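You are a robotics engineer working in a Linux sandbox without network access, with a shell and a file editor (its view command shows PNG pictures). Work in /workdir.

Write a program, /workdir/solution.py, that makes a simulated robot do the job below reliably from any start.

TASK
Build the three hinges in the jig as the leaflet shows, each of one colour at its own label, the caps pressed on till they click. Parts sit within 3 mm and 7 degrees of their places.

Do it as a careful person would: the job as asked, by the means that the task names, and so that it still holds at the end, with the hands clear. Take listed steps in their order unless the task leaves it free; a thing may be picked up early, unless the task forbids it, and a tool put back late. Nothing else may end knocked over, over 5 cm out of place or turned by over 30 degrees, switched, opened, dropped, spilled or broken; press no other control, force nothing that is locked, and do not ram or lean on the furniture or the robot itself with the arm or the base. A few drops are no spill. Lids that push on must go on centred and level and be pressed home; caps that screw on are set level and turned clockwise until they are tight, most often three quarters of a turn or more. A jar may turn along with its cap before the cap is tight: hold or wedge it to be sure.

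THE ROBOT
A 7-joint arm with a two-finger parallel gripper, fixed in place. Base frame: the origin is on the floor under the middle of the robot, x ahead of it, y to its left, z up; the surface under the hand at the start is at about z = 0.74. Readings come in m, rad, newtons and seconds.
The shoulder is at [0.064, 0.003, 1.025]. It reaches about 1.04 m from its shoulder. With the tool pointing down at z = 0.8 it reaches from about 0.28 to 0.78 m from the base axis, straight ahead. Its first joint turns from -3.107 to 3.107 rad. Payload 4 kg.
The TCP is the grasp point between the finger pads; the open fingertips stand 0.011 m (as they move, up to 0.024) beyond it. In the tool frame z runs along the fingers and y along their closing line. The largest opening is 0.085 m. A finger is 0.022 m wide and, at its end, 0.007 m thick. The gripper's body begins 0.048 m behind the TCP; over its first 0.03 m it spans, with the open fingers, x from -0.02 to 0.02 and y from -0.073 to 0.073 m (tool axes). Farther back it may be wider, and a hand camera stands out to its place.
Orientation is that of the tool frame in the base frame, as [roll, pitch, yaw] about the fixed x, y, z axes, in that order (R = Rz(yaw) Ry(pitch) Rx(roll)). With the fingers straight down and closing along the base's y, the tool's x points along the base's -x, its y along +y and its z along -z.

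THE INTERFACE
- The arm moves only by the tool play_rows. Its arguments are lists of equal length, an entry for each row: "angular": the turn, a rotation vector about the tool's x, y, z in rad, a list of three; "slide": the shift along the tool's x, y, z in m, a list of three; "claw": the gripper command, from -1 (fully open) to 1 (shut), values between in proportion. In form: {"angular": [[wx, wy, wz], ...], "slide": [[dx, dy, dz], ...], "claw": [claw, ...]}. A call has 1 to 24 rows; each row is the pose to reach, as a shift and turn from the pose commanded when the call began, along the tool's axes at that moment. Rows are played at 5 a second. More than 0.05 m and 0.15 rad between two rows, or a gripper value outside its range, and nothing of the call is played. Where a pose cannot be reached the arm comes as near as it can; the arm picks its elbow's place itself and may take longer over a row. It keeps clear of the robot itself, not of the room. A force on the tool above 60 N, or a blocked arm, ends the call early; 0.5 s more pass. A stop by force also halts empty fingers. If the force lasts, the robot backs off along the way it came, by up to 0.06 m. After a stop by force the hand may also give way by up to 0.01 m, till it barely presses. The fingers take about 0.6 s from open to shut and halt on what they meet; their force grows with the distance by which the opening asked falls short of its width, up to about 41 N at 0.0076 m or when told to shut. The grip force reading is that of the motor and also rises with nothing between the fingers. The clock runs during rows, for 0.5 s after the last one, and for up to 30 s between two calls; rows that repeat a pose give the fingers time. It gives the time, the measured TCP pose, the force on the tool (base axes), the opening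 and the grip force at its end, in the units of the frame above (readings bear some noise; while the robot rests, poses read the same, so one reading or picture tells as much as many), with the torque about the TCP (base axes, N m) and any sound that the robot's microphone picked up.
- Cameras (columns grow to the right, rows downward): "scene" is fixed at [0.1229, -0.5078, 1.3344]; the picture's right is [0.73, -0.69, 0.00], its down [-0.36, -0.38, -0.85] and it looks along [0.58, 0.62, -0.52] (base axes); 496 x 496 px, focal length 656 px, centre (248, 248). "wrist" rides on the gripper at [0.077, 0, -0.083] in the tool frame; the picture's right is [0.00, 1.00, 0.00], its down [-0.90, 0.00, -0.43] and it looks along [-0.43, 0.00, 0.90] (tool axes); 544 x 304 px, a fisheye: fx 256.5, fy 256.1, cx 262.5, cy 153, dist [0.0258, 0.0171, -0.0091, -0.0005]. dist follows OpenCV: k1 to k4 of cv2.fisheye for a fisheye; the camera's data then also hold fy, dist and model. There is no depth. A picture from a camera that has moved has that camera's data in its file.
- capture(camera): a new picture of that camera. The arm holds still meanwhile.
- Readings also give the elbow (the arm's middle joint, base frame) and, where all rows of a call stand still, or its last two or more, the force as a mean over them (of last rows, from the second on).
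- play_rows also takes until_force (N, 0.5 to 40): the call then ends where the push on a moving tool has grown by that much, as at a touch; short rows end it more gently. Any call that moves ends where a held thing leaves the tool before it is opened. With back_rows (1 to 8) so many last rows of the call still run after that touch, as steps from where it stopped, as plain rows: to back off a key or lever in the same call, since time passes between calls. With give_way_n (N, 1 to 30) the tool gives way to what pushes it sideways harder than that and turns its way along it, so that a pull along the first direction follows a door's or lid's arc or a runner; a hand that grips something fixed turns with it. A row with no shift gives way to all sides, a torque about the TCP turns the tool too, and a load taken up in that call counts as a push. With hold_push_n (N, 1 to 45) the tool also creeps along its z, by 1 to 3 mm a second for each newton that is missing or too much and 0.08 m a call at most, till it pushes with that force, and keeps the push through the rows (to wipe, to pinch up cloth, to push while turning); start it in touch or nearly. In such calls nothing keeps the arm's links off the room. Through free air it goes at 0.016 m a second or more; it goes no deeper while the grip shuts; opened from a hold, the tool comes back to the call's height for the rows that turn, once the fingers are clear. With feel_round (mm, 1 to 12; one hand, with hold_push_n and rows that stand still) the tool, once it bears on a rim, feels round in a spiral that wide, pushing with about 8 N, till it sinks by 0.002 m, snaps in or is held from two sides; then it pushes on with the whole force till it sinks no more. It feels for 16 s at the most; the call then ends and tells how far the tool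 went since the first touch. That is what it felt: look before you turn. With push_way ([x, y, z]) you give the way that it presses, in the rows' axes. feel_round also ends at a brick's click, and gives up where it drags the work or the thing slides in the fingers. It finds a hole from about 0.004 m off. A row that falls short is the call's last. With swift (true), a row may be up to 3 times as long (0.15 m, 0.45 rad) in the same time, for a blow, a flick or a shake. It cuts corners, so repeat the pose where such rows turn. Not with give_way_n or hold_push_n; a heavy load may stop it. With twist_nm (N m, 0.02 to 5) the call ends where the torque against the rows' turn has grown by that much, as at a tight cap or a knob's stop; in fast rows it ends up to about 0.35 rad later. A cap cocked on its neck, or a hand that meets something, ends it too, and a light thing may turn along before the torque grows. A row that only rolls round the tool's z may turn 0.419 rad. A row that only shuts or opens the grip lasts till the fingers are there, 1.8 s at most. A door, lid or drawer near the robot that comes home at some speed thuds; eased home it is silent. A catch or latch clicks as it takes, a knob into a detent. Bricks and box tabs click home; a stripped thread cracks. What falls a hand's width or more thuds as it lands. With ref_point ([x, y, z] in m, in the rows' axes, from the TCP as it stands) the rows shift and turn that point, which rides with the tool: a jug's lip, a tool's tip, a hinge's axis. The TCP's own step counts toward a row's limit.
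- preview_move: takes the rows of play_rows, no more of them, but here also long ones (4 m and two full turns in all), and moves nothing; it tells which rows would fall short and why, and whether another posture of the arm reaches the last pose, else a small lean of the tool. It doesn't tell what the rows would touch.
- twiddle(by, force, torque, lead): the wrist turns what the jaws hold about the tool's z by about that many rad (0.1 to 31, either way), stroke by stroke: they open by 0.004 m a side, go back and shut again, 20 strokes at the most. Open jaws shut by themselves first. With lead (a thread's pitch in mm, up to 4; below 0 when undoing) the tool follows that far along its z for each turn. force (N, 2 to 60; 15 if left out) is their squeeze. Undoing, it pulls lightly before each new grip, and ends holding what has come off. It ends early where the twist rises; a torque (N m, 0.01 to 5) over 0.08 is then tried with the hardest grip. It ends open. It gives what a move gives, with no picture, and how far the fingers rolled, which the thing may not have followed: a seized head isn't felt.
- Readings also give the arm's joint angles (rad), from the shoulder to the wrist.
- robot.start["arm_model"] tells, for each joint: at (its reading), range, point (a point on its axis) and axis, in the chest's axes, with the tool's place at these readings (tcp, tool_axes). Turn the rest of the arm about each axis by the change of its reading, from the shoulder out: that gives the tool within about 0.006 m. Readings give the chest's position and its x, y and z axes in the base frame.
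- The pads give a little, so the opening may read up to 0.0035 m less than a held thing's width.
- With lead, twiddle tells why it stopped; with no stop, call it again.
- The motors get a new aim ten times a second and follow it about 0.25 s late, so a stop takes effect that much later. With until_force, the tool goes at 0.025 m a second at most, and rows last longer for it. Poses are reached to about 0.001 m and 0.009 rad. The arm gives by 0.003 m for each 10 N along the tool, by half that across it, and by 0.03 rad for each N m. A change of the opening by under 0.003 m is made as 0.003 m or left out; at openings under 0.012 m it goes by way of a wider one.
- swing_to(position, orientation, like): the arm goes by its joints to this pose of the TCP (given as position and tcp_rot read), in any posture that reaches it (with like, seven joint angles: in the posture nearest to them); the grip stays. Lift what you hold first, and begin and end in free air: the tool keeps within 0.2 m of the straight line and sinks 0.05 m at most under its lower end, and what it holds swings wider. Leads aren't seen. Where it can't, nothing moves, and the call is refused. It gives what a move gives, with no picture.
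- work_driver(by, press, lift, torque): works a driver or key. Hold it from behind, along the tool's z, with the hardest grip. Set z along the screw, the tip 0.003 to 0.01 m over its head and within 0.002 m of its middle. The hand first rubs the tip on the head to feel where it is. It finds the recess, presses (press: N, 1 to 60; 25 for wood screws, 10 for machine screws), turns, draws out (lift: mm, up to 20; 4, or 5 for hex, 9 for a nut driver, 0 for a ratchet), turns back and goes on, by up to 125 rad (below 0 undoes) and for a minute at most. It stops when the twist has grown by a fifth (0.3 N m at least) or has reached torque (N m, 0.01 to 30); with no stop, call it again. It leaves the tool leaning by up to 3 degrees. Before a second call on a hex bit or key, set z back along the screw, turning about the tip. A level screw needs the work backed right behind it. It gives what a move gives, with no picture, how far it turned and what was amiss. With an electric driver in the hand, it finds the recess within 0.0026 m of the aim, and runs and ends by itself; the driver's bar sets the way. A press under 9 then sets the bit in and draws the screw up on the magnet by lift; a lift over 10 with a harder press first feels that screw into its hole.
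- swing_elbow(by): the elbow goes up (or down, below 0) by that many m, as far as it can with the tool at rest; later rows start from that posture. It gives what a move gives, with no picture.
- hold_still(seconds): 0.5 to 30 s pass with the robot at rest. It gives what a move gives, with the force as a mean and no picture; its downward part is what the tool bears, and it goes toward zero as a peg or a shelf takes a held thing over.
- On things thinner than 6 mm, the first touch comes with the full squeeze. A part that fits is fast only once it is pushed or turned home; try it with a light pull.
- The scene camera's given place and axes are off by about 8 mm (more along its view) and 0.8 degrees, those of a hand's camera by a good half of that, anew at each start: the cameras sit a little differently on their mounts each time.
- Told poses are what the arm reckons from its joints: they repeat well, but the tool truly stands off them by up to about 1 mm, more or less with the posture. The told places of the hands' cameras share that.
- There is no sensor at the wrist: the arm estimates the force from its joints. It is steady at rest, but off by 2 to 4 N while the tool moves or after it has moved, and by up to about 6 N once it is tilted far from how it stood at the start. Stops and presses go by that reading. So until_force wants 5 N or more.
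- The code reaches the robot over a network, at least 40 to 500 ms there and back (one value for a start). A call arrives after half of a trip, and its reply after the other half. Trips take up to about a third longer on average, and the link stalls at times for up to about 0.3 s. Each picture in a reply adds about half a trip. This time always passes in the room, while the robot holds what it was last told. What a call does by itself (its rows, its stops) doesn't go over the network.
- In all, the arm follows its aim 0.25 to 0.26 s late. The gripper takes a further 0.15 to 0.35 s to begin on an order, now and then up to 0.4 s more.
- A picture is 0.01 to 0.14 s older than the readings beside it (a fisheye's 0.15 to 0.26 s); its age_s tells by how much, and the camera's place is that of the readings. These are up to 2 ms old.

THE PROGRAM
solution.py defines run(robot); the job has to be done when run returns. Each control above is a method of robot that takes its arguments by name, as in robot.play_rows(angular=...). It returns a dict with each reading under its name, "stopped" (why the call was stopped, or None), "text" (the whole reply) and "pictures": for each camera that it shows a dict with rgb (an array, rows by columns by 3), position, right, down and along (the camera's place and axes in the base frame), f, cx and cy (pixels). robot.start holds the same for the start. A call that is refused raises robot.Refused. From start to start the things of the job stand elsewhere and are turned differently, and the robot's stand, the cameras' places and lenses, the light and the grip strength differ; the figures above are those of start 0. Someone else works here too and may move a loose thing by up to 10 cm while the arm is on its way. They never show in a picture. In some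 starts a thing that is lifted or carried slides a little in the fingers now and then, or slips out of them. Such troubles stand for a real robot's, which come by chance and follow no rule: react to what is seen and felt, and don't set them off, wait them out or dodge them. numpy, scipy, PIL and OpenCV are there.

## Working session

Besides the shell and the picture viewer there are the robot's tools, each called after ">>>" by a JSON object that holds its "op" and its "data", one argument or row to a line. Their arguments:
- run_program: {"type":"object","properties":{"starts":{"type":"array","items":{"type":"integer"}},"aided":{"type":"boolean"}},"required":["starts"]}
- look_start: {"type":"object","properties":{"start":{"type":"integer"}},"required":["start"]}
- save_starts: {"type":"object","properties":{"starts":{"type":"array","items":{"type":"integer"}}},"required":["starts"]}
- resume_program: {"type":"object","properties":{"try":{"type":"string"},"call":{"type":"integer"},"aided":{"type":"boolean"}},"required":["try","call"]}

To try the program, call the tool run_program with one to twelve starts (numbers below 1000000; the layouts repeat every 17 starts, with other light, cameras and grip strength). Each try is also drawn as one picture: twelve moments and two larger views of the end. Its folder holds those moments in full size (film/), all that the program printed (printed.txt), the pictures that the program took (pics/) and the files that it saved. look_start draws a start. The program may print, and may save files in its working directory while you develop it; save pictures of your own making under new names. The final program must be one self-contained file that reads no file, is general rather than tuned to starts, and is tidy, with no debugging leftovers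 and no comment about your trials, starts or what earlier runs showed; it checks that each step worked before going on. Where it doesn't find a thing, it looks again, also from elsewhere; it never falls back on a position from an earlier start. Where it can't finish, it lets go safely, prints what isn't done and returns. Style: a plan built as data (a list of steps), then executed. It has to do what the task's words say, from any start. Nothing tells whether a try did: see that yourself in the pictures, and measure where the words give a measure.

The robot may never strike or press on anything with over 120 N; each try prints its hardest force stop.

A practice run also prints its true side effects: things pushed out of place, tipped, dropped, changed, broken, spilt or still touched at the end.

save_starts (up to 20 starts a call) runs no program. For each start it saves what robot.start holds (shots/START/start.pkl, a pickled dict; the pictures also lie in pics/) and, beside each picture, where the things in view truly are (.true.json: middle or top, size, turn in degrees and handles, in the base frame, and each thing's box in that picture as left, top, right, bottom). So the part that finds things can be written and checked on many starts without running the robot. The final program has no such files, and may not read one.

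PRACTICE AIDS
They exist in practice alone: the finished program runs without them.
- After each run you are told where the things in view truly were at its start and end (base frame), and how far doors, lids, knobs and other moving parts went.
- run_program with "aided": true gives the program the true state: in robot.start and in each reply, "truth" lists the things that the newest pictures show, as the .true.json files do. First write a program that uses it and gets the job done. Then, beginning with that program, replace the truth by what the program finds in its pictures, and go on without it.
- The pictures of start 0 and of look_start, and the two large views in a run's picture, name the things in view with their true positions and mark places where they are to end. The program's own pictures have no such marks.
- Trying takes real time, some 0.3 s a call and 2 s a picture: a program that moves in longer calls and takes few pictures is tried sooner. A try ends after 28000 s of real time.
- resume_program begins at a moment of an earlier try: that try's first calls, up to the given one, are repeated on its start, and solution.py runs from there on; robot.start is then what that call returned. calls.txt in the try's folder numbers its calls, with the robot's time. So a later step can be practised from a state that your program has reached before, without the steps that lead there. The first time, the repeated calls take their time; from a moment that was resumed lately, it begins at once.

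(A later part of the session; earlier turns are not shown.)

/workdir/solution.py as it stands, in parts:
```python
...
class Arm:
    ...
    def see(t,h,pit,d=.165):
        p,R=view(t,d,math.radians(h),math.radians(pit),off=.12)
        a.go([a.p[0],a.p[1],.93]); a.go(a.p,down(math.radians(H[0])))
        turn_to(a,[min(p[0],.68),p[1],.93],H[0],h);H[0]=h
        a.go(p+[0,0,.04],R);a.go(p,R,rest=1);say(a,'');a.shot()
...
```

View /workdir/tmp/a.png

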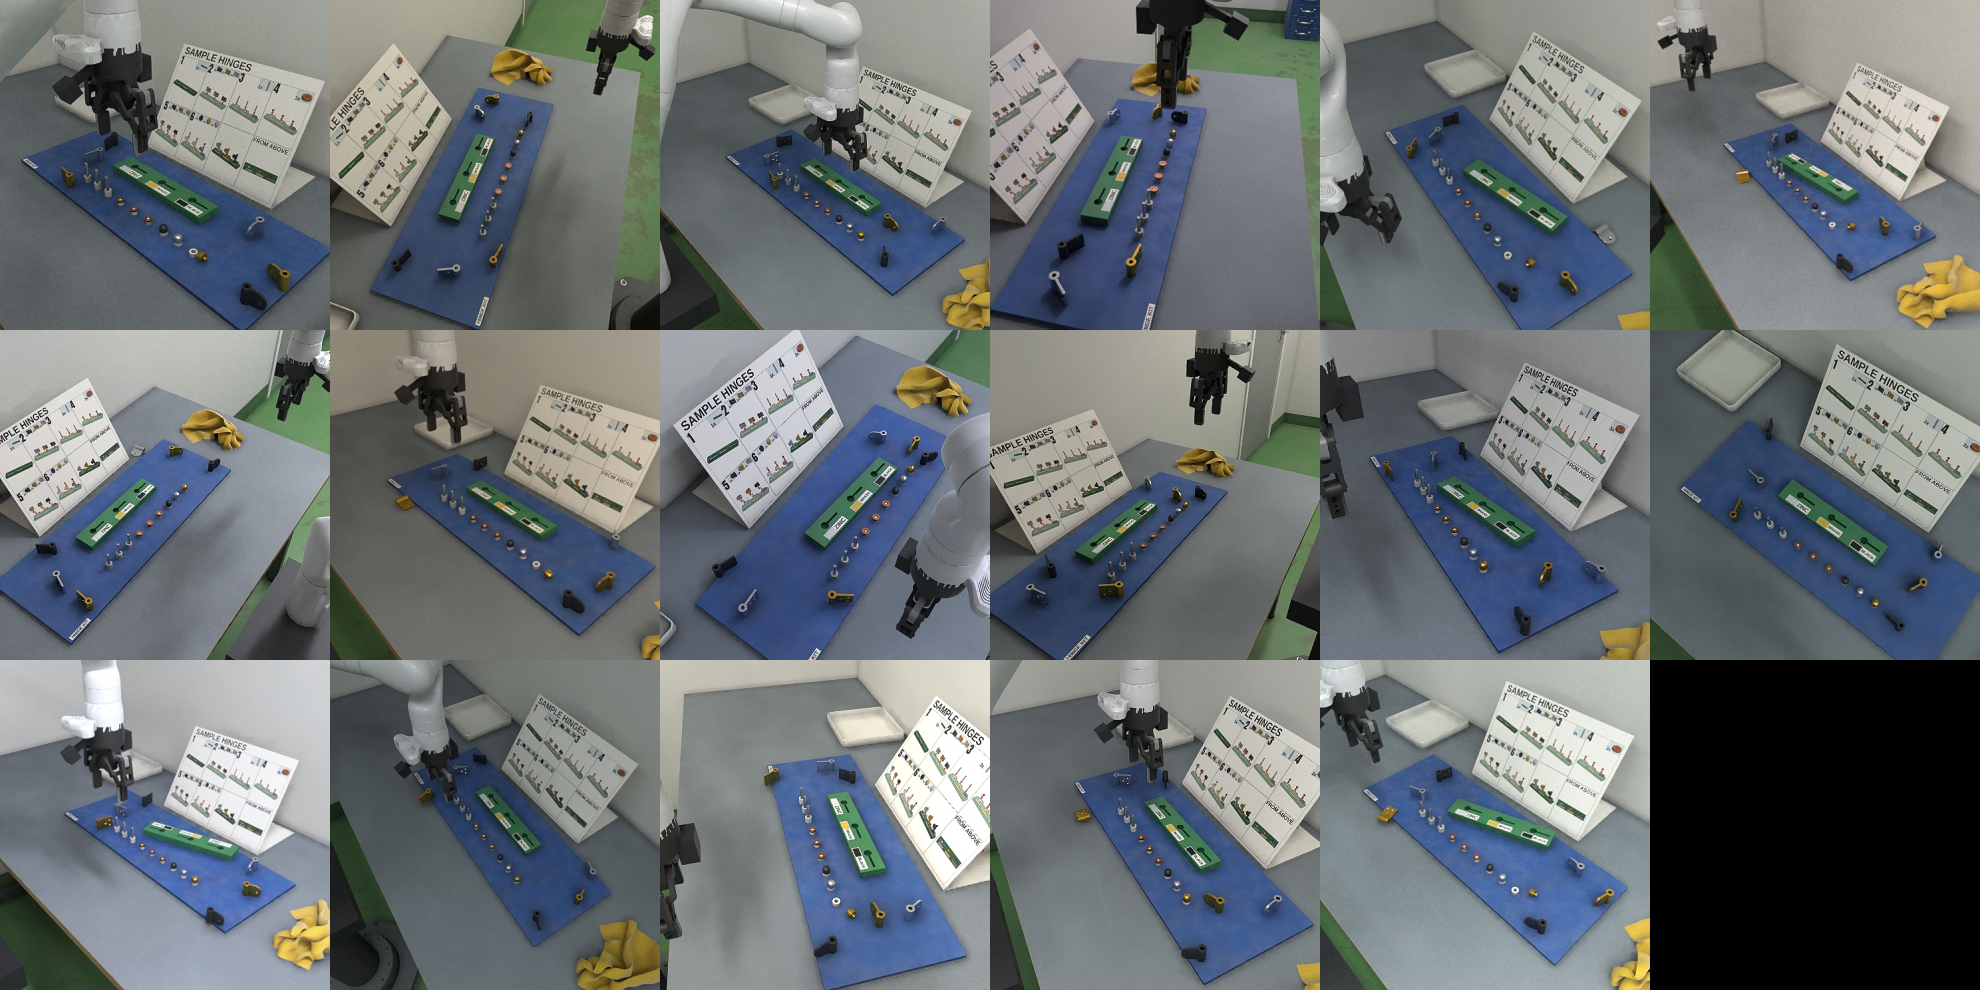

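```bash
cd /workdir; cat > tmp/k.py <<'E'
import pickle,numpy as np,sys
sys.path.insert(0,'dev')
from scipy.spatial.transform import Rotation as Rot
np.set_printoptions(suppress=True,precision=2,linewidth=170)
def Z(a): return Rot.from_euler('z',a).as_matrix()
def Y(a): return Rot.from_euler('y',a).as_matrix()
for run in ('007_start7','007_start16','004_start0'):
  L=pickle.load(open('runs/%s/log.pkl'%run,'rb'))
  for o in L[:12]:
    if 'joint angles' not in o or 'wrist' not in o['pictures']: continue
    q=o['joint angles'];A=Z(q[0])@Y(q[1]);B=A@Z(-q[2])@Y(q[3]);C=B@Z(-q[4])@Y(q[5])@Z(-q[6])
    R=Rot.from_euler('xyz',o['tcp_rot']).as_matrix()
    p=np.array([60,0,1024.8])+420.8*A[:,2]+314.4*B[:,2]+309.5*C[:,2]
    c=o['pictures']['wrist'];Rc=np.array([c['right'],c['down'],c['along']]).T
    print(np.array(q),Rot.from_matrix(C.T@R).as_rotvec(),p-1e3*np.array(o['position']),'cam',R.T@(np.array(c['position'])-o['position'])*1e3,Rot.from_matrix(R.T@Rc).as_euler('ZXY',degrees=True))
print(c['position'],c['right'],{k:v for k,v in c.items() if k!='rgb'})
E
python3 tmp/k.py
```

```text
[ 0.96  0.65  0.35  2.05  0.47  0.15 -1.17] [-0.    0.   -3.14] [-1.97 -2.22  2.77] cam [ 77.27  -0.36 -83.26] [ 90.03 -25.53   0.02]
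[ 0.38  1.03 -0.08  1.07 -0.08  1.36 -0.41] [-0.   -0.   -3.14] [ 0.94 -0.18 -1.1 ] cam [ 76.86  -0.55 -83.52] [ 89.98 -25.51   0.03]
[ 1.82  1.29  0.83  2.4  -0.68 -0.58 -0.94] [ 0.   -0.   -3.14] [-2.52 -3.79  9.38] cam [ 77.94  -0.33 -82.61] [ 90.03 -25.63   0.06]
[ 1.37  1.15  1.42  2.23 -1.78  1.12 -1.66] [-0.    0.    3.14] [-10.75  -3.33  11.37] cam [ 76.45   0.3  -83.05] [ 90.01 -25.49  -0.03]
[ 1.04  0.99  1.13  1.76 -1.18  1.18 -1.05] [-0.   -0.   -3.14] [-8.82 -2.45  9.22] cam [ 76.24  -0.5  -83.06] [ 90.03 -25.46   0.11]
[ 0.07  1.08  0.72  1.11 -0.22  1.02  1.84] [-0.   -0.   -3.14] [-4.33  1.93  7.62] cam [ 77.02   0.05 -83.55] [ 89.99 -25.48  -0.03]
[-0.59  1.34  0.84  0.25 -1.08  1.81 -0.98] [ 0.   -0.    3.14] [0.37 3.81 9.34] cam [ 76.34  -0.33 -83.13] [ 90.06 -25.44   0.02]
[-0.23  1.38  0.89  0.47 -0.51  1.75  0.64] [ 0.    0.   -3.14] [-1.55  3.05  9.33] cam [ 77.37  -0.31 -83.51] [ 89.98 -25.55   0.05]
[ 1.07  0.61  0.4   2.12  0.53  0.14 -1.28] [ 0.    0.   -3.14] [-2.09 -3.32  3.16] cam [ 76.75  -0.36 -83.02] [ 89.97 -25.51  -0.04]
[ 0.43  0.95 -0.04  1.22 -0.12  1.29 -0.4 ] [-0.   -0.   -3.14] [ 1.07 -1.33 -0.35] cam [ 76.31  -0.3  -83.32] [ 90.01 -25.37   0.04]
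[ 1.8   1.17  0.64  2.43 -0.99 -0.69 -0.66] [ 0.   -0.   -3.14] [-0.45 -3.72  7.44] cam [ 77.16  -0.52 -83.34] [ 90.04 -25.46   0.09]
[ 0.91  0.59  0.43  2.29 -2.16  0.25 -1.08] [-0.   -0.   -3.14] [-3.65 -3.5   2.56] cam [ 76.99   0.18 -83.18] [ 89.94 -25.45  -0.08]
[-0.17  0.93 -1.    1.81 -2.27 -0.81  0.37] [-0.   -0.    3.14] [ 7.67  3.97 -8.27] cam [ 76.25   0.31 -83.13] [ 90.01 -25.42   0.01]
[ 0.36  1.42 -1.21  0.21 -2.04 -1.98  2.89] [-0.    0.   -3.14] [ -1.43   8.57 -11.44] cam [ 76.75  -0.24 -83.26] [ 90.02 -25.45  -0.03]
[-1.    1.54 -1.85  1.47 -1.57 -1.81  3.06] [-0.   -0.   -3.14] [ 13.32   8.57 -11.96] cam [ 76.7   -0.48 -83.35] [ 90.02 -25.42   0.04]
[ 0.62 -0.2   0.92] [ 0.37 -0.93  0.  ] {'position': array([ 0.62, -0.2 ,  0.92]), 'right': array([ 0.37, -0.93,  0.  ]), 'down': array([-0.85, -0.34,  0.39]), 'along': array([-0.37, -0.15, -0.92]), 'f': 256.5, 'cx': 262.5, 'cy': 153.0, 'fy': 256.1, 'dist': array([ 0.03,  0.02, -0.01, -0.  ]), 'model': 'fisheye', 'age_s': 0.206}
```

```bash
mkdir -p /workdir/src && cd /workdir && cat > src/a_geometry.py <<'E'
"""Builds three hinges in their jig, in the order of the leaflet.

The parts are found by fitting edge models to pictures of the wrist camera.
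Lengths are in millimetres and angles in radians; a pose is a 4 x 4 matrix, in
the base frame unless it is said otherwise.
"""
import itertools
import math
from collections import namedtuple

import cv2
import numpy as np
from numpy.linalg import inv, norm
from scipy import ndimage
from scipy.spatial.transform import Rotation

PI = math.pi
UP = np.array([0.0, 0.0, 1.0])


class Trouble(Exception):
    """An action did not work; the step may be tried again."""


# ---------------------------------------------------------------- poses

def pose(rotation=np.eye(3), place=(0, 0, 0)):
    matrix = np.eye(4)
    matrix[:3, :3] = rotation
    matrix[:3, 3] = place
    return matrix


def shift(x=0.0, y=0.0, z=0.0):
    return pose(place=(x, y, z))


def turn(axis, angle):
    i, j = {'x': (1, 2), 'y': (2, 0), 'z': (0, 1)}[axis]
    matrix = np.eye(4)
    matrix[i, i] = matrix[j, j] = math.cos(angle)
    matrix[j, i], matrix[i, j] = math.sin(angle), -math.sin(angle)
    return matrix


def twist(step):
    """The pose of a shift and a rotation vector."""
    return pose(Rotation.from_rotvec(step[3:]).as_matrix(), step[:3])


def untwist(matrix):
    return np.r_[matrix[:3, 3], Rotation.from_matrix(matrix[:3, :3]).as_rotvec()]


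def moved(matrix, points):
    return np.asarray(points, float) @ matrix[:3, :3].T + matrix[:3, 3]


def unit(vectors):
    return vectors / (norm(vectors, axis=-1, keepdims=True) + 1e-12)


def angle_between(a, b):
    return math.acos(np.clip(unit(a) @ unit(b), -1, 1))


def bearing(vector):
    return math.atan2(vector[1], vector[0])


def spread(low, high, spacing):
    return np.linspace(low, high, max(2, math.ceil((high - low) / spacing) + 1))


def lattice(xs, ys, zs):
    return np.stack(np.meshgrid(xs, ys, zs, indexing='ij'), -1).reshape(-1, 3).astype(float)


# ---------------------------------------------------------------- shapes
# An edge is an array with a row (point, direction) for each sample of it.

def line(start, end, spacing=1.5):
    start, end = np.array(start, float), np.array(end, float)
    count = max(1, round(norm(end - start) / spacing))
    points = start + np.outer((np.arange(count) + 0.5) / count, end - start)
    return np.c_[points, np.tile(unit(end - start), (count, 1))]


def ring(radius, frame=np.eye(4), spacing=1.5):
    angles = np.linspace(0, 2 * PI, round(2 * PI * radius / spacing), endpoint=False)
    cos, sin, zero = np.cos(angles), np.sin(angles), 0 * angles
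    return carried(frame, np.c_[radius * cos, radius * sin, zero, -sin, cos, zero])


def outline(xs, ys, z, spacing):
    corners = [(xs[i], ys[j], z) for i, j in ((0, 0), (1, 0), (1, 1), (0, 1))]
    return np.vstack([line(corners[i - 1], corners[i], spacing) for i in range(4)])


def carried(frame, edge):
    return np.c_[moved(frame, edge[:, :3]), edge[:, 3:] @ frame[:3, :3].T]


def slab_span(starts, ways, low, high):
    """Where rays enter and leave the space between two parallel planes."""
    ways = np.where(abs(ways) < 1e-9, 1e-9, ways)
    a, b = (low - starts) / ways, (high - starts) / ways
    return np.minimum(a, b), np.maximum(a, b)


def round_span(starts, ways, radius):
    """Where rays enter and leave a circle or a ball about the origin."""
    a, b = (ways ** 2).sum(1) + 1e-12, (starts * ways).sum(1)
    root = np.sqrt(np.maximum(b * b - a * ((starts ** 2).sum(1) - radius ** 2), 0))
    return (-b - root) / a, (-b + root) / a


class Box:
    def __init__(self, xs, ys, zs):
        self.low, self.high = np.sort(np.array([xs, ys, zs], float)).T

    def distance(self, points):
        excess = np.maximum(self.low - points, points - self.high)
        return norm(np.maximum(excess, 0), axis=1) + np.minimum(excess.max(1), 0)

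    def span(self, starts, ways, swell):
        enter, leave = slab_span(starts, ways, self.low - swell, self.high + swell)
        return enter.max(1), leave.min(1)

    def corners(self):
        return lattice(*zip(self.low, self.high))

    def edges(self, eye, spacing):
        pairs = itertools.combinations(self.corners(), 2)
        return np.vstack([line(a, b, spacing) for a, b in pairs if (a != b).sum() == 1])

    def skin(self, spacing):
        points = lattice(*[spread(a, b, spacing) for a, b in zip(self.low, self.high)])
        return points[self.distance(points) > -0.01]


class Rod:
    """A cylinder along the z axis of its frame."""

    def __init__(self, radius, low, high, frame=np.eye(4)):
        self.radius, self.low, self.high = radius, low, high
        self.frame, self.inverse = frame, inv(frame)

    def distance(self, points):
        x, y, z = moved(self.inverse, points).T
        return np.maximum(np.hypot(x, y) - self.radius, np.maximum(self.low - z, z - self.high))

    def span(self, starts, ways, swell):
        starts, ways = moved(self.inverse, starts), ways @ self.frame[:3, :3]
        side = round_span(starts[:, :2], ways[:, :2], self.radius + swell)
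        ends = slab_span(starts[:, 2], ways[:, 2], self.low - swell, self.high + swell)
        return np.maximum(side[0], ends[0]), np.minimum(side[1], ends[1])

    def edges(self, eye, spacing):
        eye = moved(self.inverse, eye)
        edges = [ring(self.radius, shift(z=z), spacing) for z in (self.low, self.high)]
        if norm(eye[:2]) > self.radius:
            for sign in (-1, 1):
                angle = bearing(eye) + sign * math.acos(self.radius / norm(eye[:2]))
                x, y = self.radius * math.cos(angle), self.radius * math.sin(angle)
                edges.append(line((x, y, self.low), (x, y, self.high), spacing))
        return carried(self.frame, np.vstack(edges))

    def skin(self, spacing):
        rings = [ring(self.radius, shift(z=z), spacing) for z in spread(self.low, self.high, spacing)]
        return moved(self.frame, np.vstack(rings)[:, :3])


class Ball:
    def __init__(self, radius, height):
        self.radius, self.centre = radius, height * UP

    def distance(self, points):
        return norm(points - self.centre, axis=1) - self.radius

    def span(self, starts, ways, swell):
        return round_span(starts - self.centre, ways, self.radius + swell)

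    def edges(self, eye, spacing):
        sight = eye - self.centre
        facing = turn('z', bearing(sight)) @ turn('y', angle_between(sight, UP))
        lift = self.radius ** 2 / norm(sight)
        frame = shift(*self.centre) @ facing @ shift(z=lift)
        return ring(math.sqrt(self.radius ** 2 - lift ** 2), frame, spacing)

    def skin(self, spacing):
        return self.centre + self.radius * unit(Box(*[(-1, 1)] * 3).skin(spacing / self.radius))


class Shape:
    """Solids, and marks on their faces such as the mouths of holes."""

    def __init__(self, solids, marks=(), spacing=1.5):
        self.solids, self.marks, self.spacing = list(solids), list(marks), spacing
        self.skin = np.vstack([solid.skin(2.5 * spacing) for solid in solids])
        low, high = self.skin.min(0), self.skin.max(0)
        self.bounds, self.middle = Box(*zip(low, high)), (low + high) / 2
        self.radius = norm(high - low) / 2

    def __add__(self, other):
        return Shape(self.solids + other.solids, self.marks + other.marks)

    def distance(self, points):
        return np.min([solid.distance(points) for solid in self.solids], 0)

    def hides(self, points, eye, swell=-0.06):
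        """Which of the points the shape hides from the eye."""
        ways = unit(eye - points)
        hidden = np.zeros(len(points), bool)
        for solid in self.solids:
            enter, leave = solid.span(points, ways, swell)
            hidden |= leave > np.maximum(enter, 0) + 0.2
        return hidden

    def edges(self, eye):
        """The edges that the eye can see."""
        edges = list(self.marks)
        for solid in self.solids:
            edge = solid.edges(eye, self.spacing)
            for other in self.solids:
                if other is not solid:
                    edge = edge[other.distance(edge[:, :3]) > 0.03]
            edges.append(edge)
        edges = np.vstack(edges)
        return edges[~self.hides(edges[:, :3], eye)]


def leaf_marks(half, holes):
    """Screw holes, countersunk on one face, and the seams of plate and knuckle."""
    marks = [line((8.55, y, 0), (8.55, y, LEAF_HEIGHT)) for y in (-half, half)]
    for (x, z), (y, radius) in itertools.product(holes, ((half, 2.2), (-half, 4.0))):
        marks.append(ring(radius, shift(x, y, z) @ turn('x', PI / 2)))
    return marks


def jig_marks():
    """The keyhole pockets and their labels."""
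    marks = []
    for pocket in POCKETS:
        keyhole = np.vstack([ring(9.25, shift(z=POCKET_DEPTH), 2.5), outline((0, 46), (-2.65, 2.65), POCKET_DEPTH, 2.5)])
        in_slot = (keyhole[:, 0] > 0) & (abs(keyhole[:, 1]) < 2.6) & (keyhole[:, 0] < 10)
        keyhole = keyhole[~in_slot & (norm(keyhole[:, :2], axis=1) > 9.2)]
        label = outline((-23.3, 47), (-33, -14.7), POCKET_DEPTH, 4)
        marks += [carried(pocket, keyhole), carried(pocket, label)]
    return marks


# A part's frame has its origin in the middle of the lower end, z along the
# hinge's axis and x along a leaf's plate.
KNUCKLE, LEAF_HEIGHT, BORE = 8.8, 36.0, 4.1
TABLE_HEIGHT, BOARD_THICKNESS, JIG_HEIGHT, POCKET_DEPTH = 740.0, 10.0, 22.0, 12.0
POCKETS = [shift(x, 6, JIG_HEIGHT - POCKET_DEPTH) for x in (-105, -5, 95)]
SHAPES = {
    'square leaf': Shape(
        [Rod(KNUCKLE, 0, LEAF_HEIGHT), Box((0, 44.8), (-2.25, 2.25), (0, LEAF_HEIGHT))],
        [ring(BORE, shift(z=LEAF_HEIGHT))] + leaf_marks(2.25, [(20, 18), (34, 9), (34, 27)])),
    'round leaf': Shape(
        [Rod(KNUCKLE, 0, LEAF_HEIGHT), Box((0, 21.7), (-2.1, 2.1), (0, LEAF_HEIGHT)),
         Rod(18, -2.1, 2.1, shift(21.7, 0, 18) @ turn('x', PI / 2))],
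        [ring(BORE), ring(BORE, shift(z=LEAF_HEIGHT))] + leaf_marks(2.1, [(29, 18)])),
    'pin': Shape([Rod(3.9, 1, 52), Rod(2.9, 0, 53)]),
    'washer': Shape([Rod(KNUCKLE, 0, 5)], [ring(4.45), ring(4.45, shift(z=5))]),
    'cap': Shape([Rod(4, 0, 6.7), Rod(8.75, 6.7, 14.3), Ball(8.75, 14.3)]),
    'pin holder': Shape([Rod(8.5, -1, 15)], [ring(4.3, shift(z=15))]),
    'washer holder': Shape([Rod(6, -9, 0), Rod(3.2, 0, 7)]),
    'cap holder': Shape([Rod(8.5, -1, 6.6)], [ring(4.3, shift(z=6.6))]),
    'jig': Shape([Box((-150, 150), (-30, 30), (0, JIG_HEIGHT))], jig_marks(), 3),
    'leaflet': Shape([Box((-201, 201), (0, 4), (0, 295))], spacing=5),
}
E
cat > src/c_arm.py <<'E'


# ---------------------------------------------------------------- the arm

WIDEST = 85.0
CAMERA = shift(77, 0, -83.3) @ turn('z', PI / 2) @ turn('x', -0.4446)
HAND_BODY = [
    Box((-20, 20), (-73, 73), (-78, -48)),      # knuckles of the fingers
    Box((-38, 38), (-42, 42), (-140, -78)),     # motor
    Box((38, 96), (-18, 18), (-120, -78)),      # camera
    Box((-60, -38), (-25, 25), (-140, -90)),    # socket
    Box((38, 82), (-46, 46), (-175, -135)),     # vision module
    Box((-46, 46), (-46, 46), (-355, -140)),    # wrist
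]
LOWEST_JOINTS = np.array([-2.9, -0.6, -1, 0.36, -2.2, 0.3, -2.8])
HIGHEST_JOINTS = np.array([2.9, 2.0, 1, 2.4, 2.2, 1.95, 2.8])


def fingertip(opening):
    """How far the fingertips stand beyond the TCP."""
    return math.sqrt(57.5 ** 2 - (opening / 2 - 5.7) ** 2) - 33


def fingers(opening):
    """The two pads and then the links behind them, in the tool's frame."""
    tip, inner = fingertip(opening), opening / 2
    sections = ((11, 7.5, tip - 37.5, tip), (13.5, 17, tip - 40, tip - 21), (19.5, 31, -48, tip - 37))
    return [Box((-half, half), (side * inner, side * min(inner + thickness, 73)), (back, front))
            for half, thickness, back, front in sections for side in (-1, 1)]


def pointing(heading, pitch):
    """Fingers down, the camera towards the heading, then pitched that way too."""
    return turn('z', heading) @ turn('y', -pitch) @ turn('x', PI)


class Arm:
    """Moves the tool, and knows what it reaches with the elbow up."""

    def __init__(self, robot):
        self.robot, self.claw = robot, -1.0
        model = robot.start['arm_model']
        chest = pose(np.array(robot.start['chest axes']).T, 1e3 * np.array(robot.start['chest position']))
        joints = moved(chest, 1e3 * np.array(model['point'] + [model['tcp']]))
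        self.shoulder = np.r_[joints[0, :2], joints[1, 2]]
        self.links = [norm(joints[i + 2] - joints[i]) for i in (1, 3, 5)]
        self.note(robot.start)

    def note(self, reply):
        self.reply = reply
        self.at = pose(Rotation.from_euler('xyz', reply['tcp_rot']).as_matrix(), 1e3 * np.array(reply['position']))
        self.opening = 1e3 * reply['gripper_width']
        self.force = np.array(reply.get('mean force', reply['force']), float)

    def joints(self, tool, slack=0.0):
        """The joint angles for a pose of the tool, or None if it is out of reach."""
        upper, fore, hand = self.links
        wrist = tool[:3, 3] - hand * tool[:3, 2] - self.shoulder
        cosine = (wrist @ wrist - upper ** 2 - fore ** 2) / (2 * upper * fore)
        elbow = math.acos(min(max(cosine, -1), 1))
        lean = angle_between(wrist, UP) - math.atan2(fore * math.sin(elbow), upper + fore * math.cos(elbow))
        rest = (turn('z', bearing(wrist)) @ turn('y', lean + elbow)).T @ tool
        angles = np.array([bearing(wrist), lean, 0, elbow, -bearing(rest[:3, 2]),
                           angle_between(rest[:3, 2], UP), math.atan2(rest[2, 1], rest[2, 0])])
        inside = (angles > LOWEST_JOINTS - slack) & (angles < HIGHEST_JOINTS + slack)
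        return angles if inside.all() else None

    def tool_at(self, q):
        upper, fore, hand = [shift(z=length) for length in self.links]
        return (shift(*self.shoulder) @ turn('z', q[0]) @ turn('y', q[1]) @ upper @ turn('z', -q[2])
                @ turn('y', q[3]) @ fore @ turn('z', -q[4]) @ turn('y', q[5]) @ hand @ turn('z', PI - q[6]))

    def strain(self, tool):
        """A cost that grows as the joints near their limits."""
        angles = self.joints(tool)
        if angles is None:
            return math.inf
        room = np.minimum(angles - LOWEST_JOINTS, HIGHEST_JOINTS - angles)
        return (np.maximum(1 - room / 0.35, 0) ** 2).sum() + 0.15 * angles[4] ** 2

    def play(self, poses, **options):
        """Plays the poses as rows, and tells whether the tool went all the way."""
        for first in range(0, len(poses), 24):
            steps = np.array([untwist(inv(self.at) @ p) for p in poses[first:first + 24]])
            self.note(self.robot.play_rows(slide=(steps[:, :3] / 1e3).tolist(), angular=steps[:, 3:].tolist(),
                                           claw=[self.claw] * len(steps), **options))
            if self.reply['stopped'] or 'out of reach' in self.reply['text']:
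                return False
        return True

    def follow(self, path, stride, **options):
        """Plays rows along a path, which is a function from 0..1 to poses."""
        marks = np.linspace(0, 1, 41)
        poses = [path(t) for t in marks]
        steps = np.array([untwist(inv(a) @ b) for a, b in zip(poses, poses[1:])])
        sizes = np.maximum(norm(steps[:, :3], axis=1) / stride, norm(steps[:, 3:], axis=1) / 0.115)
        rows = np.r_[0, np.cumsum(sizes + 1e-9)]
        stops = np.interp(np.linspace(0, rows[-1], math.ceil(rows[-1]) + 1)[1:], rows, marks)
        return self.play([path(t) for t in stops] + [poses[-1]], **options)

    def slide(self, goal, stride=20.0, **options):
        """Goes to the goal in a straight line."""
        start = self.at
        way = untwist(inv(start) @ goal)
        return self.follow(lambda t: start @ twist(t * way), stride, **options)

    def swing(self, goal):
        """Goes to the goal by the joints, which also brings the elbow up."""
        self.note(self.robot.swing_to(position=(goal[:3, 3] / 1e3).tolist(), like=self.joints(goal, 1).tolist(),
                                      orientation=Rotation.from_matrix(goal[:3, :3]).as_euler('xyz').tolist()))

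    def grip(self, opening):
        self.claw = float(np.clip(1 - 2 * opening / WIDEST, -1, 1))
        self.play([self.at] * 5)
E
cat > dev/t1.py <<'E'

import pickle
def run(robot):
    np.set_printoptions(suppress=True,precision=2,linewidth=170)
    a=Arm(robot)
    print(a.shoulder,a.links)
    a.swing(shift(500,0,1030)@pointing(0,0))
    print(a.reply['joint angles'],a.joints(a.at),untwist(inv(a.at)@a.tool_at(a.joints(a.at))))
    def cam():
        c=robot.capture(camera='wrist')['pictures']['wrist']
        R=Rotation.from_matrix(np.array([c['right'],c['down'],c['along']]).T).as_matrix()
        return pose(R,1e3*np.array(c['position']))@inv(CAMERA)
    S=np.array([1,1,1,1e3,1e3,1e3])
    def err(G,T): return np.r_[T[:3,3]-G[:3,3],1e3*Rotation.from_matrix(T[:3,:3]@G[:3,:3].T).as_rotvec()]
    G=shift(700,0,900)@pointing(0,.3)
    a.slide(G)
    for k,d in enumerate([(0,0,0),(0,0,-20),(20,0,0),(0,20,0),(0,0,-10),(.5,0,0),(.5,0,0),(0,.5,0),(0,.5,0),(-.5,0,0),(0,-.5,0)]):
        G=shift(*d)@G
        a.slide(G); m=a.at; c=cam(); a.note(robot.hold_still(seconds=1)); m2=a.at; c2=cam()
        print(d,'read',err(G,m),'cam',err(G,c),'\n      read2',err(G,m2),'cam2',err(G,c2))
    # touch tests
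    a.slide(shift(500,0,950)@pointing(0,0))
    a.grip(60)
    for sg,pits in ((1,(0,45,55,62,70)),(-1,(30,38,45,55))):
      for pit in pits:
        p=math.radians(sg*pit)
        h=-1.2 if sg>0 else 1.2
        G=shift(430,0,830)@pointing(h,p)
        print(pit,sg,a.joints(G))
        a.slide(shift(430,0,860)@pose(a.at[:3,:3])); a.slide(shift(430,0,860)@pointing(h,0)); a.slide(G)
        a.slide(shift(z=-90)@G,4,until_force=6)
        w=a.opening
        lows=[moved(a.at,b.corners())[:,2].min()-740 for b in fingers(w)[::2]+HAND_BODY]
        print('   z',a.at[2,3],'w',w,a.reply['stopped'],'lows',np.array(lows),'F',a.force,a.reply['wrist_torque'],a.reply['joint angles'])
        if pit in (62,38): robot.capture(camera='scene')
E
cat src/a_geometry.py src/c_arm.py dev/t1.py > solution.py; python3 -c "import solution"
```

```text
(no output)
```

>>> {"op": "run_program", "data": {
  "starts": [9]
}}

```text
start 9: the program ran to its end; ended at 147 s after 86 calls; force stops 0; side effects: none; picture: runs/008_start9/film.png
truly, at the start (base frame, m): hinge jig middle [0.64, 0.23, 0.761], turned -90.0 degrees; square hinge leaf middle [0.634, 0.531, 0.768], turned -175.0 degrees; hinge pin middle [0.54, 0.39, 0.776], turned -90.0 degrees; bearing washer middle [0.54, 0.258, 0.761], turned -90.0 degrees; round hinge leaf middle [0.712, -0.02, 0.768], turned 147.0 degrees; square hinge leaf middle [0.505, 0.432, 0.768], turned 37.0 degrees; hinge pin middle [0.54, 0.348, 0.776], turned -90.0 degrees; bearing washer middle [0.54, 0.21, 0.761], turned -90.0 degrees; round hinge leaf middle [0.586, -0.003, 0.768], turned 147.0 degrees; square hinge leaf middle [0.683, 0.452, 0.768], turned -25.0 degrees; hinge pin middle [0.54, 0.306, 0.776], turned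 -90.0 degrees; bearing washer middle [0.54, 0.162, 0.761], turned -90.0 degrees; round hinge leaf middle [0.527, -0.056, 0.768], turned 160.0 degrees; hinge cap middle [0.54, 0.071, 0.762], turned -90.0 degrees; hinge cap middle [0.54, 0.028, 0.762], turned -90.0 degrees; hinge cap middle [0.54, 0.114, 0.762], turned -90.0 degrees
truly, at the end (base frame, m): hinge jig middle [0.64, 0.23, 0.761], turned -90.0 degrees; square hinge leaf middle [0.634, 0.531, 0.768], turned -174.0 degrees; hinge pin middle [0.54, 0.39, 0.776], turned -90.0 degrees; bearing washer middle [0.54, 0.258, 0.761], turned -90.0 degrees; square hinge leaf middle [0.505, 0.432, 0.768], turned 37.0 degrees; hinge pin middle [0.54, 0.348, 0.776], turned -90.0 degrees; bearing washer middle [0.54, 0.21, 0.761], turned -90.0 degrees; square hinge leaf middle [0.683, 0.452, 0.768], turned -25.0 degrees; hinge pin middle [0.54, 0.306, 0.776], turned -90.0 degrees; bearing washer middle [0.54, 0.162, 0.761], turned -90.0 degrees; round hinge leaf middle [0.527, -0.056, 0.768], turned 160.0 degrees; hinge cap middle [0.54, 0.028, 0.762], turned -90.0 degrees; hinge cap middle [0.54, 0.114, 0.762], turned -90.0 degrees; hinge kit board middle [0.61, 0.23, 0.753], turned -90.0 degrees; yellow cloth middle [0.619, -0.302, 0.758], its own corners [[0.552, -0.236, 0.741], [0.516, -0.321, 0.761], [0.72, -0.331, 0.743], [0.654, -0.2, 0.741]], 34% lying open
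5 1 None
   z 762.7 w 60.5 stopped in row 19: the force on the tool changed by as much as was asked; the commanded pose now lies on the row's line, as far along as the tool got lows [  2.92  12.86  17.07  33.46  35.91  98.38  24.76 130.84  64.74] F [3.1 1.  0. ] [-0.22, 0.02, -0.54] [1.326, 1.243, 0.895, 2.133, 0.115, 0.4, -2.054]
62 1 None
   z 761.8000000000001 w 60.5 stopped in row 20: the force on the tool changed by as much as was asked; the commanded pose now lies on the row's line, as far along as the tool got lows [  3.22  10.8   12.94  26.46  24.52  91.77  10.65 118.33  46.34] F [2.5 1.5 0.5] [-0.12, 0.04, -0.44] [1.396, 1.367, 0.922, 2.075, 0.068, 0.492, -2.082]
70 1 None
   z 761.1 w 60.0 stopped in row 20: the force on the tool changed by as much as was asked; the commanded pose now lies on the row's line, as far along as the tool got lows [  4.16   9.01   8.86  18.72  12.17  83.57  -4.35 103.12  25.95] F [2.7 2.2 0.9] [-0.09, 0.08, -0.47] [1.463, 1.503, 0.946, 2.009, 0.033, 0.59, -2.115]
30 -1 [0.33 0.68 0.   1.83 0.46 1.04 0.55]
   z 761.9 w 60.5 stopped in row 19: the force on the tool changed by as much as was asked; the commanded pose now lies on the row's line, as far along as the tool got lows [ -0.1   16.87  27.75  53.52  70.65  41.86 118.85  98.25 120.47] F [ 2.9  3.  -0.4] [-0.52, 0.25, 0.1] [-0.274, 1.14, -1.014, 1.833, 1.162, 1.478, -0.101]
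38 -1 [0.38 0.76 0.   1.76 0.51 1.17 0.48]
   z 761.7 w 60.5 stopped in row 19: the force on the tool changed by as much as was asked; the commanded pose now lies on the row's line, as far along as the tool got lows [ -0.03  15.01  23.96  47.28  59.92  24.33 116.06  77.9  103.95] F [1.7 2.4 0.8] [-0.33, -0.02, -0.11] [-0.157, 1.173, -0.932, 1.744, 1.122, 1.573, -0.099]
45 -1 [0.43 0.84 0.   1.69 0.54 1.28 0.43]
   z 761.5 w 60.5 stopped in row 19: the force on the tool changed by as much as was asked; the commanded pose now lies on the row's line, as far along as the tool got lows [  0.33  13.32  20.3   41.01  49.31   8.08 111.8   58.1   87.22] F [3.1 1.  0.4] [-0.07, 0.2, -0.32] [-0.061, 1.21, -0.848, 1.658, 1.087, 1.655, -0.087]
55 -1 [0.47 0.95 0.   1.59 0.58 1.44 0.38]
   z 773.3 w 60.0 stopped in row 17: the force on the tool changed by as much as was asked; the commanded pose now lies on the row's line, as far along as the tool got lows [ 13.27  23.3   27.58  44.48  47.04  -0.39 116.13  43.82  76.15] F [ 4.1  1.  -1.9] [-0.46, 0.27, -0.47] [0.105, 1.197, -0.639, 1.56, 0.976, 1.689, -0.005]
```

```bash
cd /workdir; cat runs/008_start9/printed.txt | cut -c1-330 | sed 's/stopped in row.*tool got//' | head -32; ls runs/008_start9/pics | grep scene
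```

```text
[  59.9   -0.1 1024.8] [np.float64(420.8408131348479), np.float64(314.40267174437304), np.float64(309.50046849722213)]
[-0.033, 0.333, -0.04, 1.504, 0.012, 1.306, -0.007] [-0.    0.33  0.    1.51 -0.    1.31  0.  ] [ 0.  0.  0.  0. -0. -0.]
(0, 0, 0) read [-0.3  -0.5   0.1   1.51 -6.   -1.52] cam [-0.95  0.02  0.09  2.58 -5.76 -1.24] 
      read2 [-0.2  -0.4   0.    1.51 -6.   -1.52] cam2 [-0.87  0.02 -0.01  2.58 -5.64 -1.19]
(0, 0, -20) read [-0.1   0.    0.5   3.44  5.   -0.95] cam [-0.7   0.83  0.59  5.18  4.45 -2.08] 
      read2 [-0.2   0.2   0.7   3.44  5.   -0.95] cam2 [-0.67  0.92  0.77  5.09  4.16 -1.98]
(20, 0, 0) read [-0.3   0.   -1.2  -3.43 -0.   -1.06] cam [-0.73  0.88 -0.94 -2.1  -0.1  -1.96] 
      read2 [-0.3   0.   -0.8  -3.43 -0.   -1.06] cam2 [-0.76  0.79 -0.67 -2.11 -0.81 -2.06]
(0, 20, 0) read [ 0.    0.4   0.7  -3.42 -2.01  5.93] cam [-0.19  0.99  0.59 -2.07 -1.52  6.03] 
      read2 [-0.1   0.3   0.6  -3.43 -0.01  5.94] cam2 [-0.31  0.93  0.5  -1.78 -1.32  5.91]
(0, 0, -10) read [ 0.3   0.   -0.5   5.35  2.99 -1.36] cam [-0.22  0.35 -0.3   5.92  2.74 -2.94] 
      read2 [ 0.3   0.1  -0.3   3.44  2.99 -1.94] cam2 [-0.2   0.43 -0.11  5.73  2.54 -2.83]
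(0.5, 0, 0) read [-0.3   0.1  -0.2  -3.43 -2.   -3.07] cam [-0.47  0.8  -0.26 -1.48 -2.63 -3.11] 
      read2 [-0.3   0.2  -0.3  -3.43 -2.   -3.07] cam2 [-0.5   0.8  -0.35 -1.42 -2.42 -2.91]
(0.5, 0, 0) read [ 0.9  -0.6   0.7   5.35 -2.99  6.66] cam [ 0.16  0.22  0.97  6.62 -3.94  5.3 ] 
      read2 [ 0.8  -0.8   0.7   5.35 -3.99  4.66] cam2 [ 0.05  0.13  0.98  6.59 -3.84  5.  ]
(0, 0.5, 0) read [-0.4   0.5  -0.3  -0.38  3.   -4.12] cam [-0.9   1.35 -0.06  1.59  3.45 -3.73] 
      read2 [-0.4   0.3  -0.2  -0.38  3.   -4.12] cam2 [-0.89  1.15  0.03  1.59  3.35 -3.78]
(0, 0.5, 0) read [-0.4  -0.2  -0.3  -0.4   3.    5.88] cam [-0.89  0.6   0.03  1.59  3.35  5.31] 
      read2 [-0.4  -0.3  -0.3  -0.4   3.    5.88] cam2 [-0.89  0.62  0.03  1.61  3.35  4.91]
(-0.5, 0, 0) read [ 0.4   0.8   0.3  -1.52 -4.   -2.47] cam [-0.09  1.33  0.45  0.06 -4.44 -2.62] 
      read2 [ 0.5   0.7   0.5  -1.52 -4.   -2.47] cam2 [-0.08  1.33  0.54  0.12 -4.54 -2.47]
(0, -0.5, 0) read [ 0.2  -0.4  -0.7  -1.52 -4.   -2.47] cam [-0.31  0.42 -0.64  0.02 -4.24 -2.52] 
      read2 [ 0.3  -0.4  -0.5  -1.52 -4.   -2.47] cam2 [-0.19  0.42 -0.55  0.02 -4.44 -2.52]
0 1 [ 0.    0.48  0.    2.07  0.    0.6  -1.2 ]
   z 763.3 w 60.0  lows [  4.11  25.09  41.05  71.14 101.16 101.08 113.34 158.06 163.13] F [ 0.3 -0.6  0.4] [-0.04, 0.07, -0.06] [0.147, 0.641, 0.206, 2.117, -0.312, 0.414, -0.894]
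45 1 [ 0.61  0.69  0.    2.17  1.09  0.89 -2.78]
   z 761.4 w 60.5  lows [  0.38  13.44  20.48  40.68  49.3  103.27  42.29 143.34  87.37] F [1.8 1.5 1.2] [-0.08, 0.06, -0.28] [1.194, 1.072, 0.838, 2.196, 0.166, 0.29, -1.983]
55 1 None
   z 762.7 w 60.5  lows [  2.92  12.86  17.07  33.46  35.91  98.38  24.76 130.84  64.74] F [3.1 1.  0. ] [-0.22, 0.02, -0.54] [1.326, 1.243, 0.895, 2.133, 0.115, 0.4, -2.054]
62 1 None
   z 761.8000000000001 w 60.5  lows [  3.22  10.8   12.94  26.46  24.52  91.77  10.65 118.33  46.34] F [2.5 1.5 0.5] [-0.12, 0.04, -0.44] [1.396, 1.367, 0.922, 2.075, 0.068, 0.492, 
000_scene.json
000_scene.png
079_scene.json
079_scene.png
097_scene.json
097_scene.png
```

```bash
cd /workdir && python3 - <<'E'
s=open('src/c_arm.py').read()
s=s.replace("""        self.note(robot.start)

    def note(self, reply):
        self.reply = reply
        self.at = pose(Rotation.from_euler('xyz', reply['tcp_rot']).as_matrix(), 1e3 * np.array(reply['position']))
        self.opening = 1e3 * reply['gripper_width']
        self.force = np.array(reply.get('mean force', reply['force']), float)
""","""        self.note(robot.start, np.eye(4))

    def note(self, reply, aim):
        \"\"\"Keeps the readings, and the commanded pose as far as they bear it out.\"\"\"
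        self.reply = reply
        self.at = pose(Rotation.from_euler('xyz', reply['tcp_rot']).as_matrix(), 1e3 * np.array(reply['position']))
        self.opening = 1e3 * reply['gripper_width']
        self.force = np.array(reply.get('mean force', reply['force']), float)
        error = untwist(inv(aim) @ self.at)
        self.aim = pose((aim if norm(error[3:]) < 0.016 else self.at)[:3, :3],
                        (aim if norm(error[:3]) < 1.8 else self.at)[:3, 3])
""")
s=s.replace("""            steps = np.array([untwist(inv(self.at) @ p) for p in poses[first:first + 24]])
            self.note(self.robot.play_rows(slide=(steps[:, :3] / 1e3).tolist(), angular=steps[:, 3:].tolist(),
                                           claw=[self.claw] * len(steps), **options))
""","""            batch = poses[first:first + 24]
            steps = np.array([untwist(inv(self.aim) @ row) for row in batch])
            reply = self.robot.play_rows(slide=(steps[:, :3] / 1e3).tolist(), angular=steps[:, 3:].tolist(),
                                         claw=[self.claw] * len(batch), **options)
            self.note(reply, batch[-1])
""")
s=s.replace("start = self.at\n","start = self.aim\n").replace("self.play([self.at] * 5)","self.play([self.aim] * 5)")
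s=s.replace("""        self.note(self.robot.swing_to(position=(goal[:3, 3] / 1e3).tolist(), like=self.joints(goal, 1).tolist(),
                                      orientation=Rotation.from_matrix(goal[:3, :3]).as_euler('xyz').tolist()))
""","""        reply = self.robot.swing_to(position=(goal[:3, 3] / 1e3).tolist(), like=self.joints(goal, 1).tolist(),
                                    orientation=Rotation.from_matrix(goal[:3, :3]).as_euler('xyz').tolist())
        self.note(reply, goal)
""")
open('src/c_arm.py','w').write(s)
E
cat > dev/t2.py <<'E'

import pickle
class V0:
    def __init__(s,pic):
        s.pic=pic;R=Rotation.from_matrix(np.array([pic['right'],pic['down'],pic['along']]).T).as_matrix()
        s.camera=pose(R,1e3*np.array(pic['position']))
    def ortho(s,P):
        C=moved(inv(s.camera),P.reshape(-1,3));c=s.pic
        r=np.hypot(C[:,0],C[:,1])+1e-9;t=np.arctan2(r,C[:,2])
        d=t*np.polyval(np.r_[c['dist'][::-1],1],t*t)/r if 'dist' in c else 1/np.maximum(C[:,2],1)
        uv=(C[:,:2]*d[:,None]*c['f']+[c['cx'],c['cy']]).astype(np.float32).reshape(P.shape[0],P.shape[1],2)
        uv[t.reshape(P.shape[:2])>1.1]=-9
        return cv2.remap(c['rgb'],uv,None,cv2.INTER_LINEAR).astype(float)
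def rect(views,z,test):
    P=lattice(np.arange(-400,1100,4),np.arange(-1100,1100,4),[z]).reshape(375,550,3)
    m=np.any([test(*v.ortho(P).transpose(2,0,1)) for v in views],0)
    m=ndimage.binary_opening(ndimage.binary_closing(m,iterations=2),iterations=2)
    l,n=ndimage.label(m);k=np.bincount(l[l>0]).argmax()
    (x,y),(a,b),an=cv2.minAreaRect(P[l==k][:,:2].astype(np.float32))
    an=math.radians(an)
    if a<b: a,b,an=b,a,an+PI/2
    if math.sin(an-math.atan2(y,x))>0: an+=PI
    return shift(x,y,z)@turn('z',an),a,b
def run(robot):
    np.set_printoptions(suppress=True,precision=2,linewidth=170)
    a=Arm(robot);log=[]
    B,L,W=rect([V0(robot.start['pictures']['scene'])],750,lambda r,g,b:(b>1.5*r+5)&(b>1.25*g))
    az=bearing(B[:3,3]-a.shoulder)
    a.swing(shift(*a.shoulder)@turn('z',az)@shift(420,0,0)@pointing(0,0))
    def look(target,dist,wish,tag):
        q0=a.joints(a.aim,1);opts=[];sight=(wish@CAMERA)[:3,2];h0=bearing(wish[:3,0])
        for h,p in itertools.product(np.radians(np.arange(-180,180,15)),np.radians(np.arange(-25,60,10))):
            R=pointing(h0+h,p);c=R@CAMERA
            T=shift(*(target-dist*c[:3,2]-c[:3,3]))@R
            opts.append((4*angle_between(c[:3,2],sight)+abs(h)+a.strain(T),T))
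        T=min(opts,key=lambda o:o[0])[1];q1=a.joints(T)
        ok=a.follow(lambda t:a.tool_at(q0+(q1-q0)*t),35)
        if not ok: print('FAIL',a.reply['text']);a.swing(T)
        log.append(dict(pic=robot.capture(camera='wrist')['pictures']['wrist'],tag=tag,at=a.at,opening=a.opening))
        return np.array(a.reply['joint angles'])-q1
    out=bearing(B[:3,1]);E=[]
    for row,xs in ((-75,np.linspace(-L/2+40,L/2-40,5)),(75,np.linspace(L/2-40,-L/2+40,5))):
        for x in xs: E.append(look(moved(B,(x,row,0)),280,pointing(out,math.radians(25)),'survey'))
    J,l,w=rect([V0(o['pic']) for o in log],772,lambda r,g,b:(g>1.3*r+5)&(g>1.1*b))
    t=(J[:3,3]+moved(B,(0,-70,10)))/2
    for h,p in ((55,5),(120,-5),(-55,5),(-120,-5),(0,45)):
        E.append(look(t,215,pointing(out+math.radians(h),math.radians(p)),'calib'))
    print(B[:3,3],L,W,J[:3,3],l,w,np.abs(E).max(0))
    pickle.dump(dict(log=log,scene=robot.start['pictures']['scene']),open('log.pkl','wb'))
    if abs(B[1,3]-230)<30 and abs(B[0,3]-610)<25:
      a.slide(shift(430,-150,950)@pointing(0,0));a.swing(a.aim)
      a.grip(60)
      for sg,pits in ((1,(0,45,55,62,70)),(-1,(0,30,))):
       for pit in pits:
        p=math.radians(sg*pit);h=-1.5 if sg>0 else .9
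        G=shift(400,-150,800)@pointing(h,p)
        a.slide(shift(400,-150,840)@pose(a.aim[:3,:3])); a.slide(shift(400,-150,840)@pointing(h,0)); a.slide(G)
        a.slide(shift(z=-60)@G,3,until_force=7)
        print(pit,sg,'z',a.at[2,3],np.array([moved(a.at,b.corners())[:,2].min()-740 for b in fingers(a.opening)+HAND_BODY[3:4]]),a.force)
E
cat src/a_geometry.py src/c_arm.py dev/t2.py > solution.py; python3 -c "import solution"
```

```text
(no output)
```

>>> {"op": "run_program", "data": {
  "starts": [9,4]
}}

```text
start 9: the program ran to its end; ended at 54 s after 33 calls; force stops 0; side effects: none; picture: runs/009_start9/film.png
truly, at the start (base frame, m): hinge jig middle [0.64, 0.23, 0.761], turned -90.0 degrees; square hinge leaf middle [0.634, 0.531, 0.768], turned -175.0 degrees; hinge pin middle [0.54, 0.39, 0.776], turned -90.0 degrees; bearing washer middle [0.54, 0.258, 0.761], turned -90.0 degrees; round hinge leaf middle [0.712, -0.02, 0.768], turned 147.0 degrees; square hinge leaf middle [0.505, 0.432, 0.768], turned 37.0 degrees; hinge pin middle [0.54, 0.348, 0.776], turned -90.0 degrees; bearing washer middle [0.54, 0.21, 0.761], turned -90.0 degrees; round hinge leaf middle [0.586, -0.003, 0.768], turned 147.0 degrees; square hinge leaf middle [0.683, 0.452, 0.768], turned -25.0 degrees; hinge pin middle [0.54, 0.306, 0.776], turned -90.0 degrees; bearing washer middle [0.54, 0.162, 0.761], turned -90.0 degrees; round hinge leaf middle [0.527, -0.056, 0.768], turned 160.0 degrees; hinge cap middle [0.54, 0.071, 0.762], turned -90.0 degrees; hinge cap middle [0.54, 0.028, 0.762], turned -90.0 degrees; hinge cap middle [0.54, 0.114, 0.762], turned -90.0 degrees
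truly, at the end (base frame, m): hinge jig middle [0.64, 0.23, 0.761], turned -90.0 degrees; square hinge leaf middle [0.634, 0.531, 0.768], turned -175.0 degrees; hinge pin middle [0.54, 0.39, 0.776], turned -90.0 degrees; bearing washer middle [0.54, 0.258, 0.761], turned -90.0 degrees; round hinge leaf middle [0.712, -0.02, 0.768], turned 147.0 degrees; square hinge leaf middle [0.505, 0.432, 0.768], turned 37.0 degrees; hinge pin middle [0.54, 0.348, 0.776], turned -90.0 degrees; bearing washer middle [0.54, 0.21, 0.761], turned -90.0 degrees; round hinge leaf middle [0.586, -0.003, 0.768], turned 147.0 degrees; square hinge leaf middle [0.683, 0.452, 0.768], turned -25.0 degrees; hinge pin middle [0.54, 0.306, 0.776], turned -90.0 degrees; bearing washer middle [0.54, 0.162, 0.761], turned -90.0 degrees; round hinge leaf middle [0.527, -0.056, 0.768], turned 160.0 degrees; hinge cap middle [0.54, 0.071, 0.762], turned -90.0 degrees; hinge cap middle [0.54, 0.028, 0.762], turned -90.0 degrees; hinge cap middle [0.54, 0.114, 0.762], turned -90.0 degrees
[578. 252. 750.] 736.0 268.0 [ 556. -462.  772.] 376.0 188.0 [0.66 0.18 0.87 0.02 0.96 0.35 0.88]

start 4: the program ran to its end; ended at 56 s after 32 calls; force stops 0; side effects: none; picture: runs/009_start4/film.png
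truly, at the start (base frame, m): hinge jig middle [0.369, -0.621, 0.761], turned -120.0 degrees; square hinge leaf middle [0.541, -0.356, 0.768], turned 164.0 degrees; hinge pin middle [0.446, -0.389, 0.776], turned -135.0 degrees; bearing washer middle [0.352, -0.482, 0.761], turned -135.0 degrees; round hinge leaf middle [0.305, -0.859, 0.746], turned -128.0 degrees; square hinge leaf middle [0.476, -0.31, 0.768], turned -3.0 degrees; hinge pin middle [0.416, -0.419, 0.776], turned -135.0 degrees; bearing washer middle [0.318, -0.516, 0.761], turned -135.0 degrees; round hinge leaf middle [0.14, -0.784, 0.768], turned -135.0 degrees; square hinge leaf middle [0.634, -0.377, 0.768], turned 133.0 degrees; hinge pin middle [0.386, -0.448, 0.776], turned -135.0 degrees; bearing washer middle [0.284, -0.55, 0.761], turned -135.0 degrees; round hinge leaf middle [0.098, -0.662, 0.768], turned 71.0 degrees; hinge cap middle [0.22, -0.614, 0.762], turned -135.0 degrees; hinge cap middle [0.179, -0.697, 0.759], turned -130.0 degrees; hinge cap middle [0.25, -0.584, 0.762], turned -135.0 degrees
truly, at the end (base frame, m): hinge jig middle [0.369, -0.621, 0.761], turned -120.0 degrees; square hinge leaf middle [0.541, -0.356, 0.768], turned 164.0 degrees; hinge pin middle [0.446, -0.389, 0.776], turned -135.0 degrees; bearing washer middle [0.352, -0.482, 0.761], turned -135.0 degrees; round hinge leaf middle [0.305, -0.859, 0.746], turned -128.0 degrees; square hinge leaf middle [0.476, -0.31, 0.768], turned -3.0 degrees; hinge pin middle [0.416, -0.419, 0.776], turned -135.0 degrees; bearing washer middle [0.318, -0.516, 0.761], turned -135.0 degrees; round hinge leaf middle [0.14, -0.784, 0.768], turned -135.0 degrees; square hinge leaf middle [0.634, -0.377, 0.768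], turned 133.0 degrees; hinge pin middle [0.386, -0.448, 0.776], turned -135.0 degrees; bearing washer middle [0.284, -0.55, 0.761], turned -135.0 degrees; round hinge leaf middle [0.098, -0.662, 0.768], turned 71.0 degrees; hinge cap middle [0.22, -0.614, 0.762], turned -135.0 degrees; hinge cap middle [0.179, -0.697, 0.759], turned -130.0 degrees; hinge cap middle [0.25, -0.584, 0.762], turned -135.0 degrees
[ 384. -562.  750.] 749.533203125 280.0142822265625 [-184.58 -995.18  772.  ] 459.13348388671875 210.29916381835938 [0.39 0.17 0.82 0.03 1.07 0.28 0.67]
```

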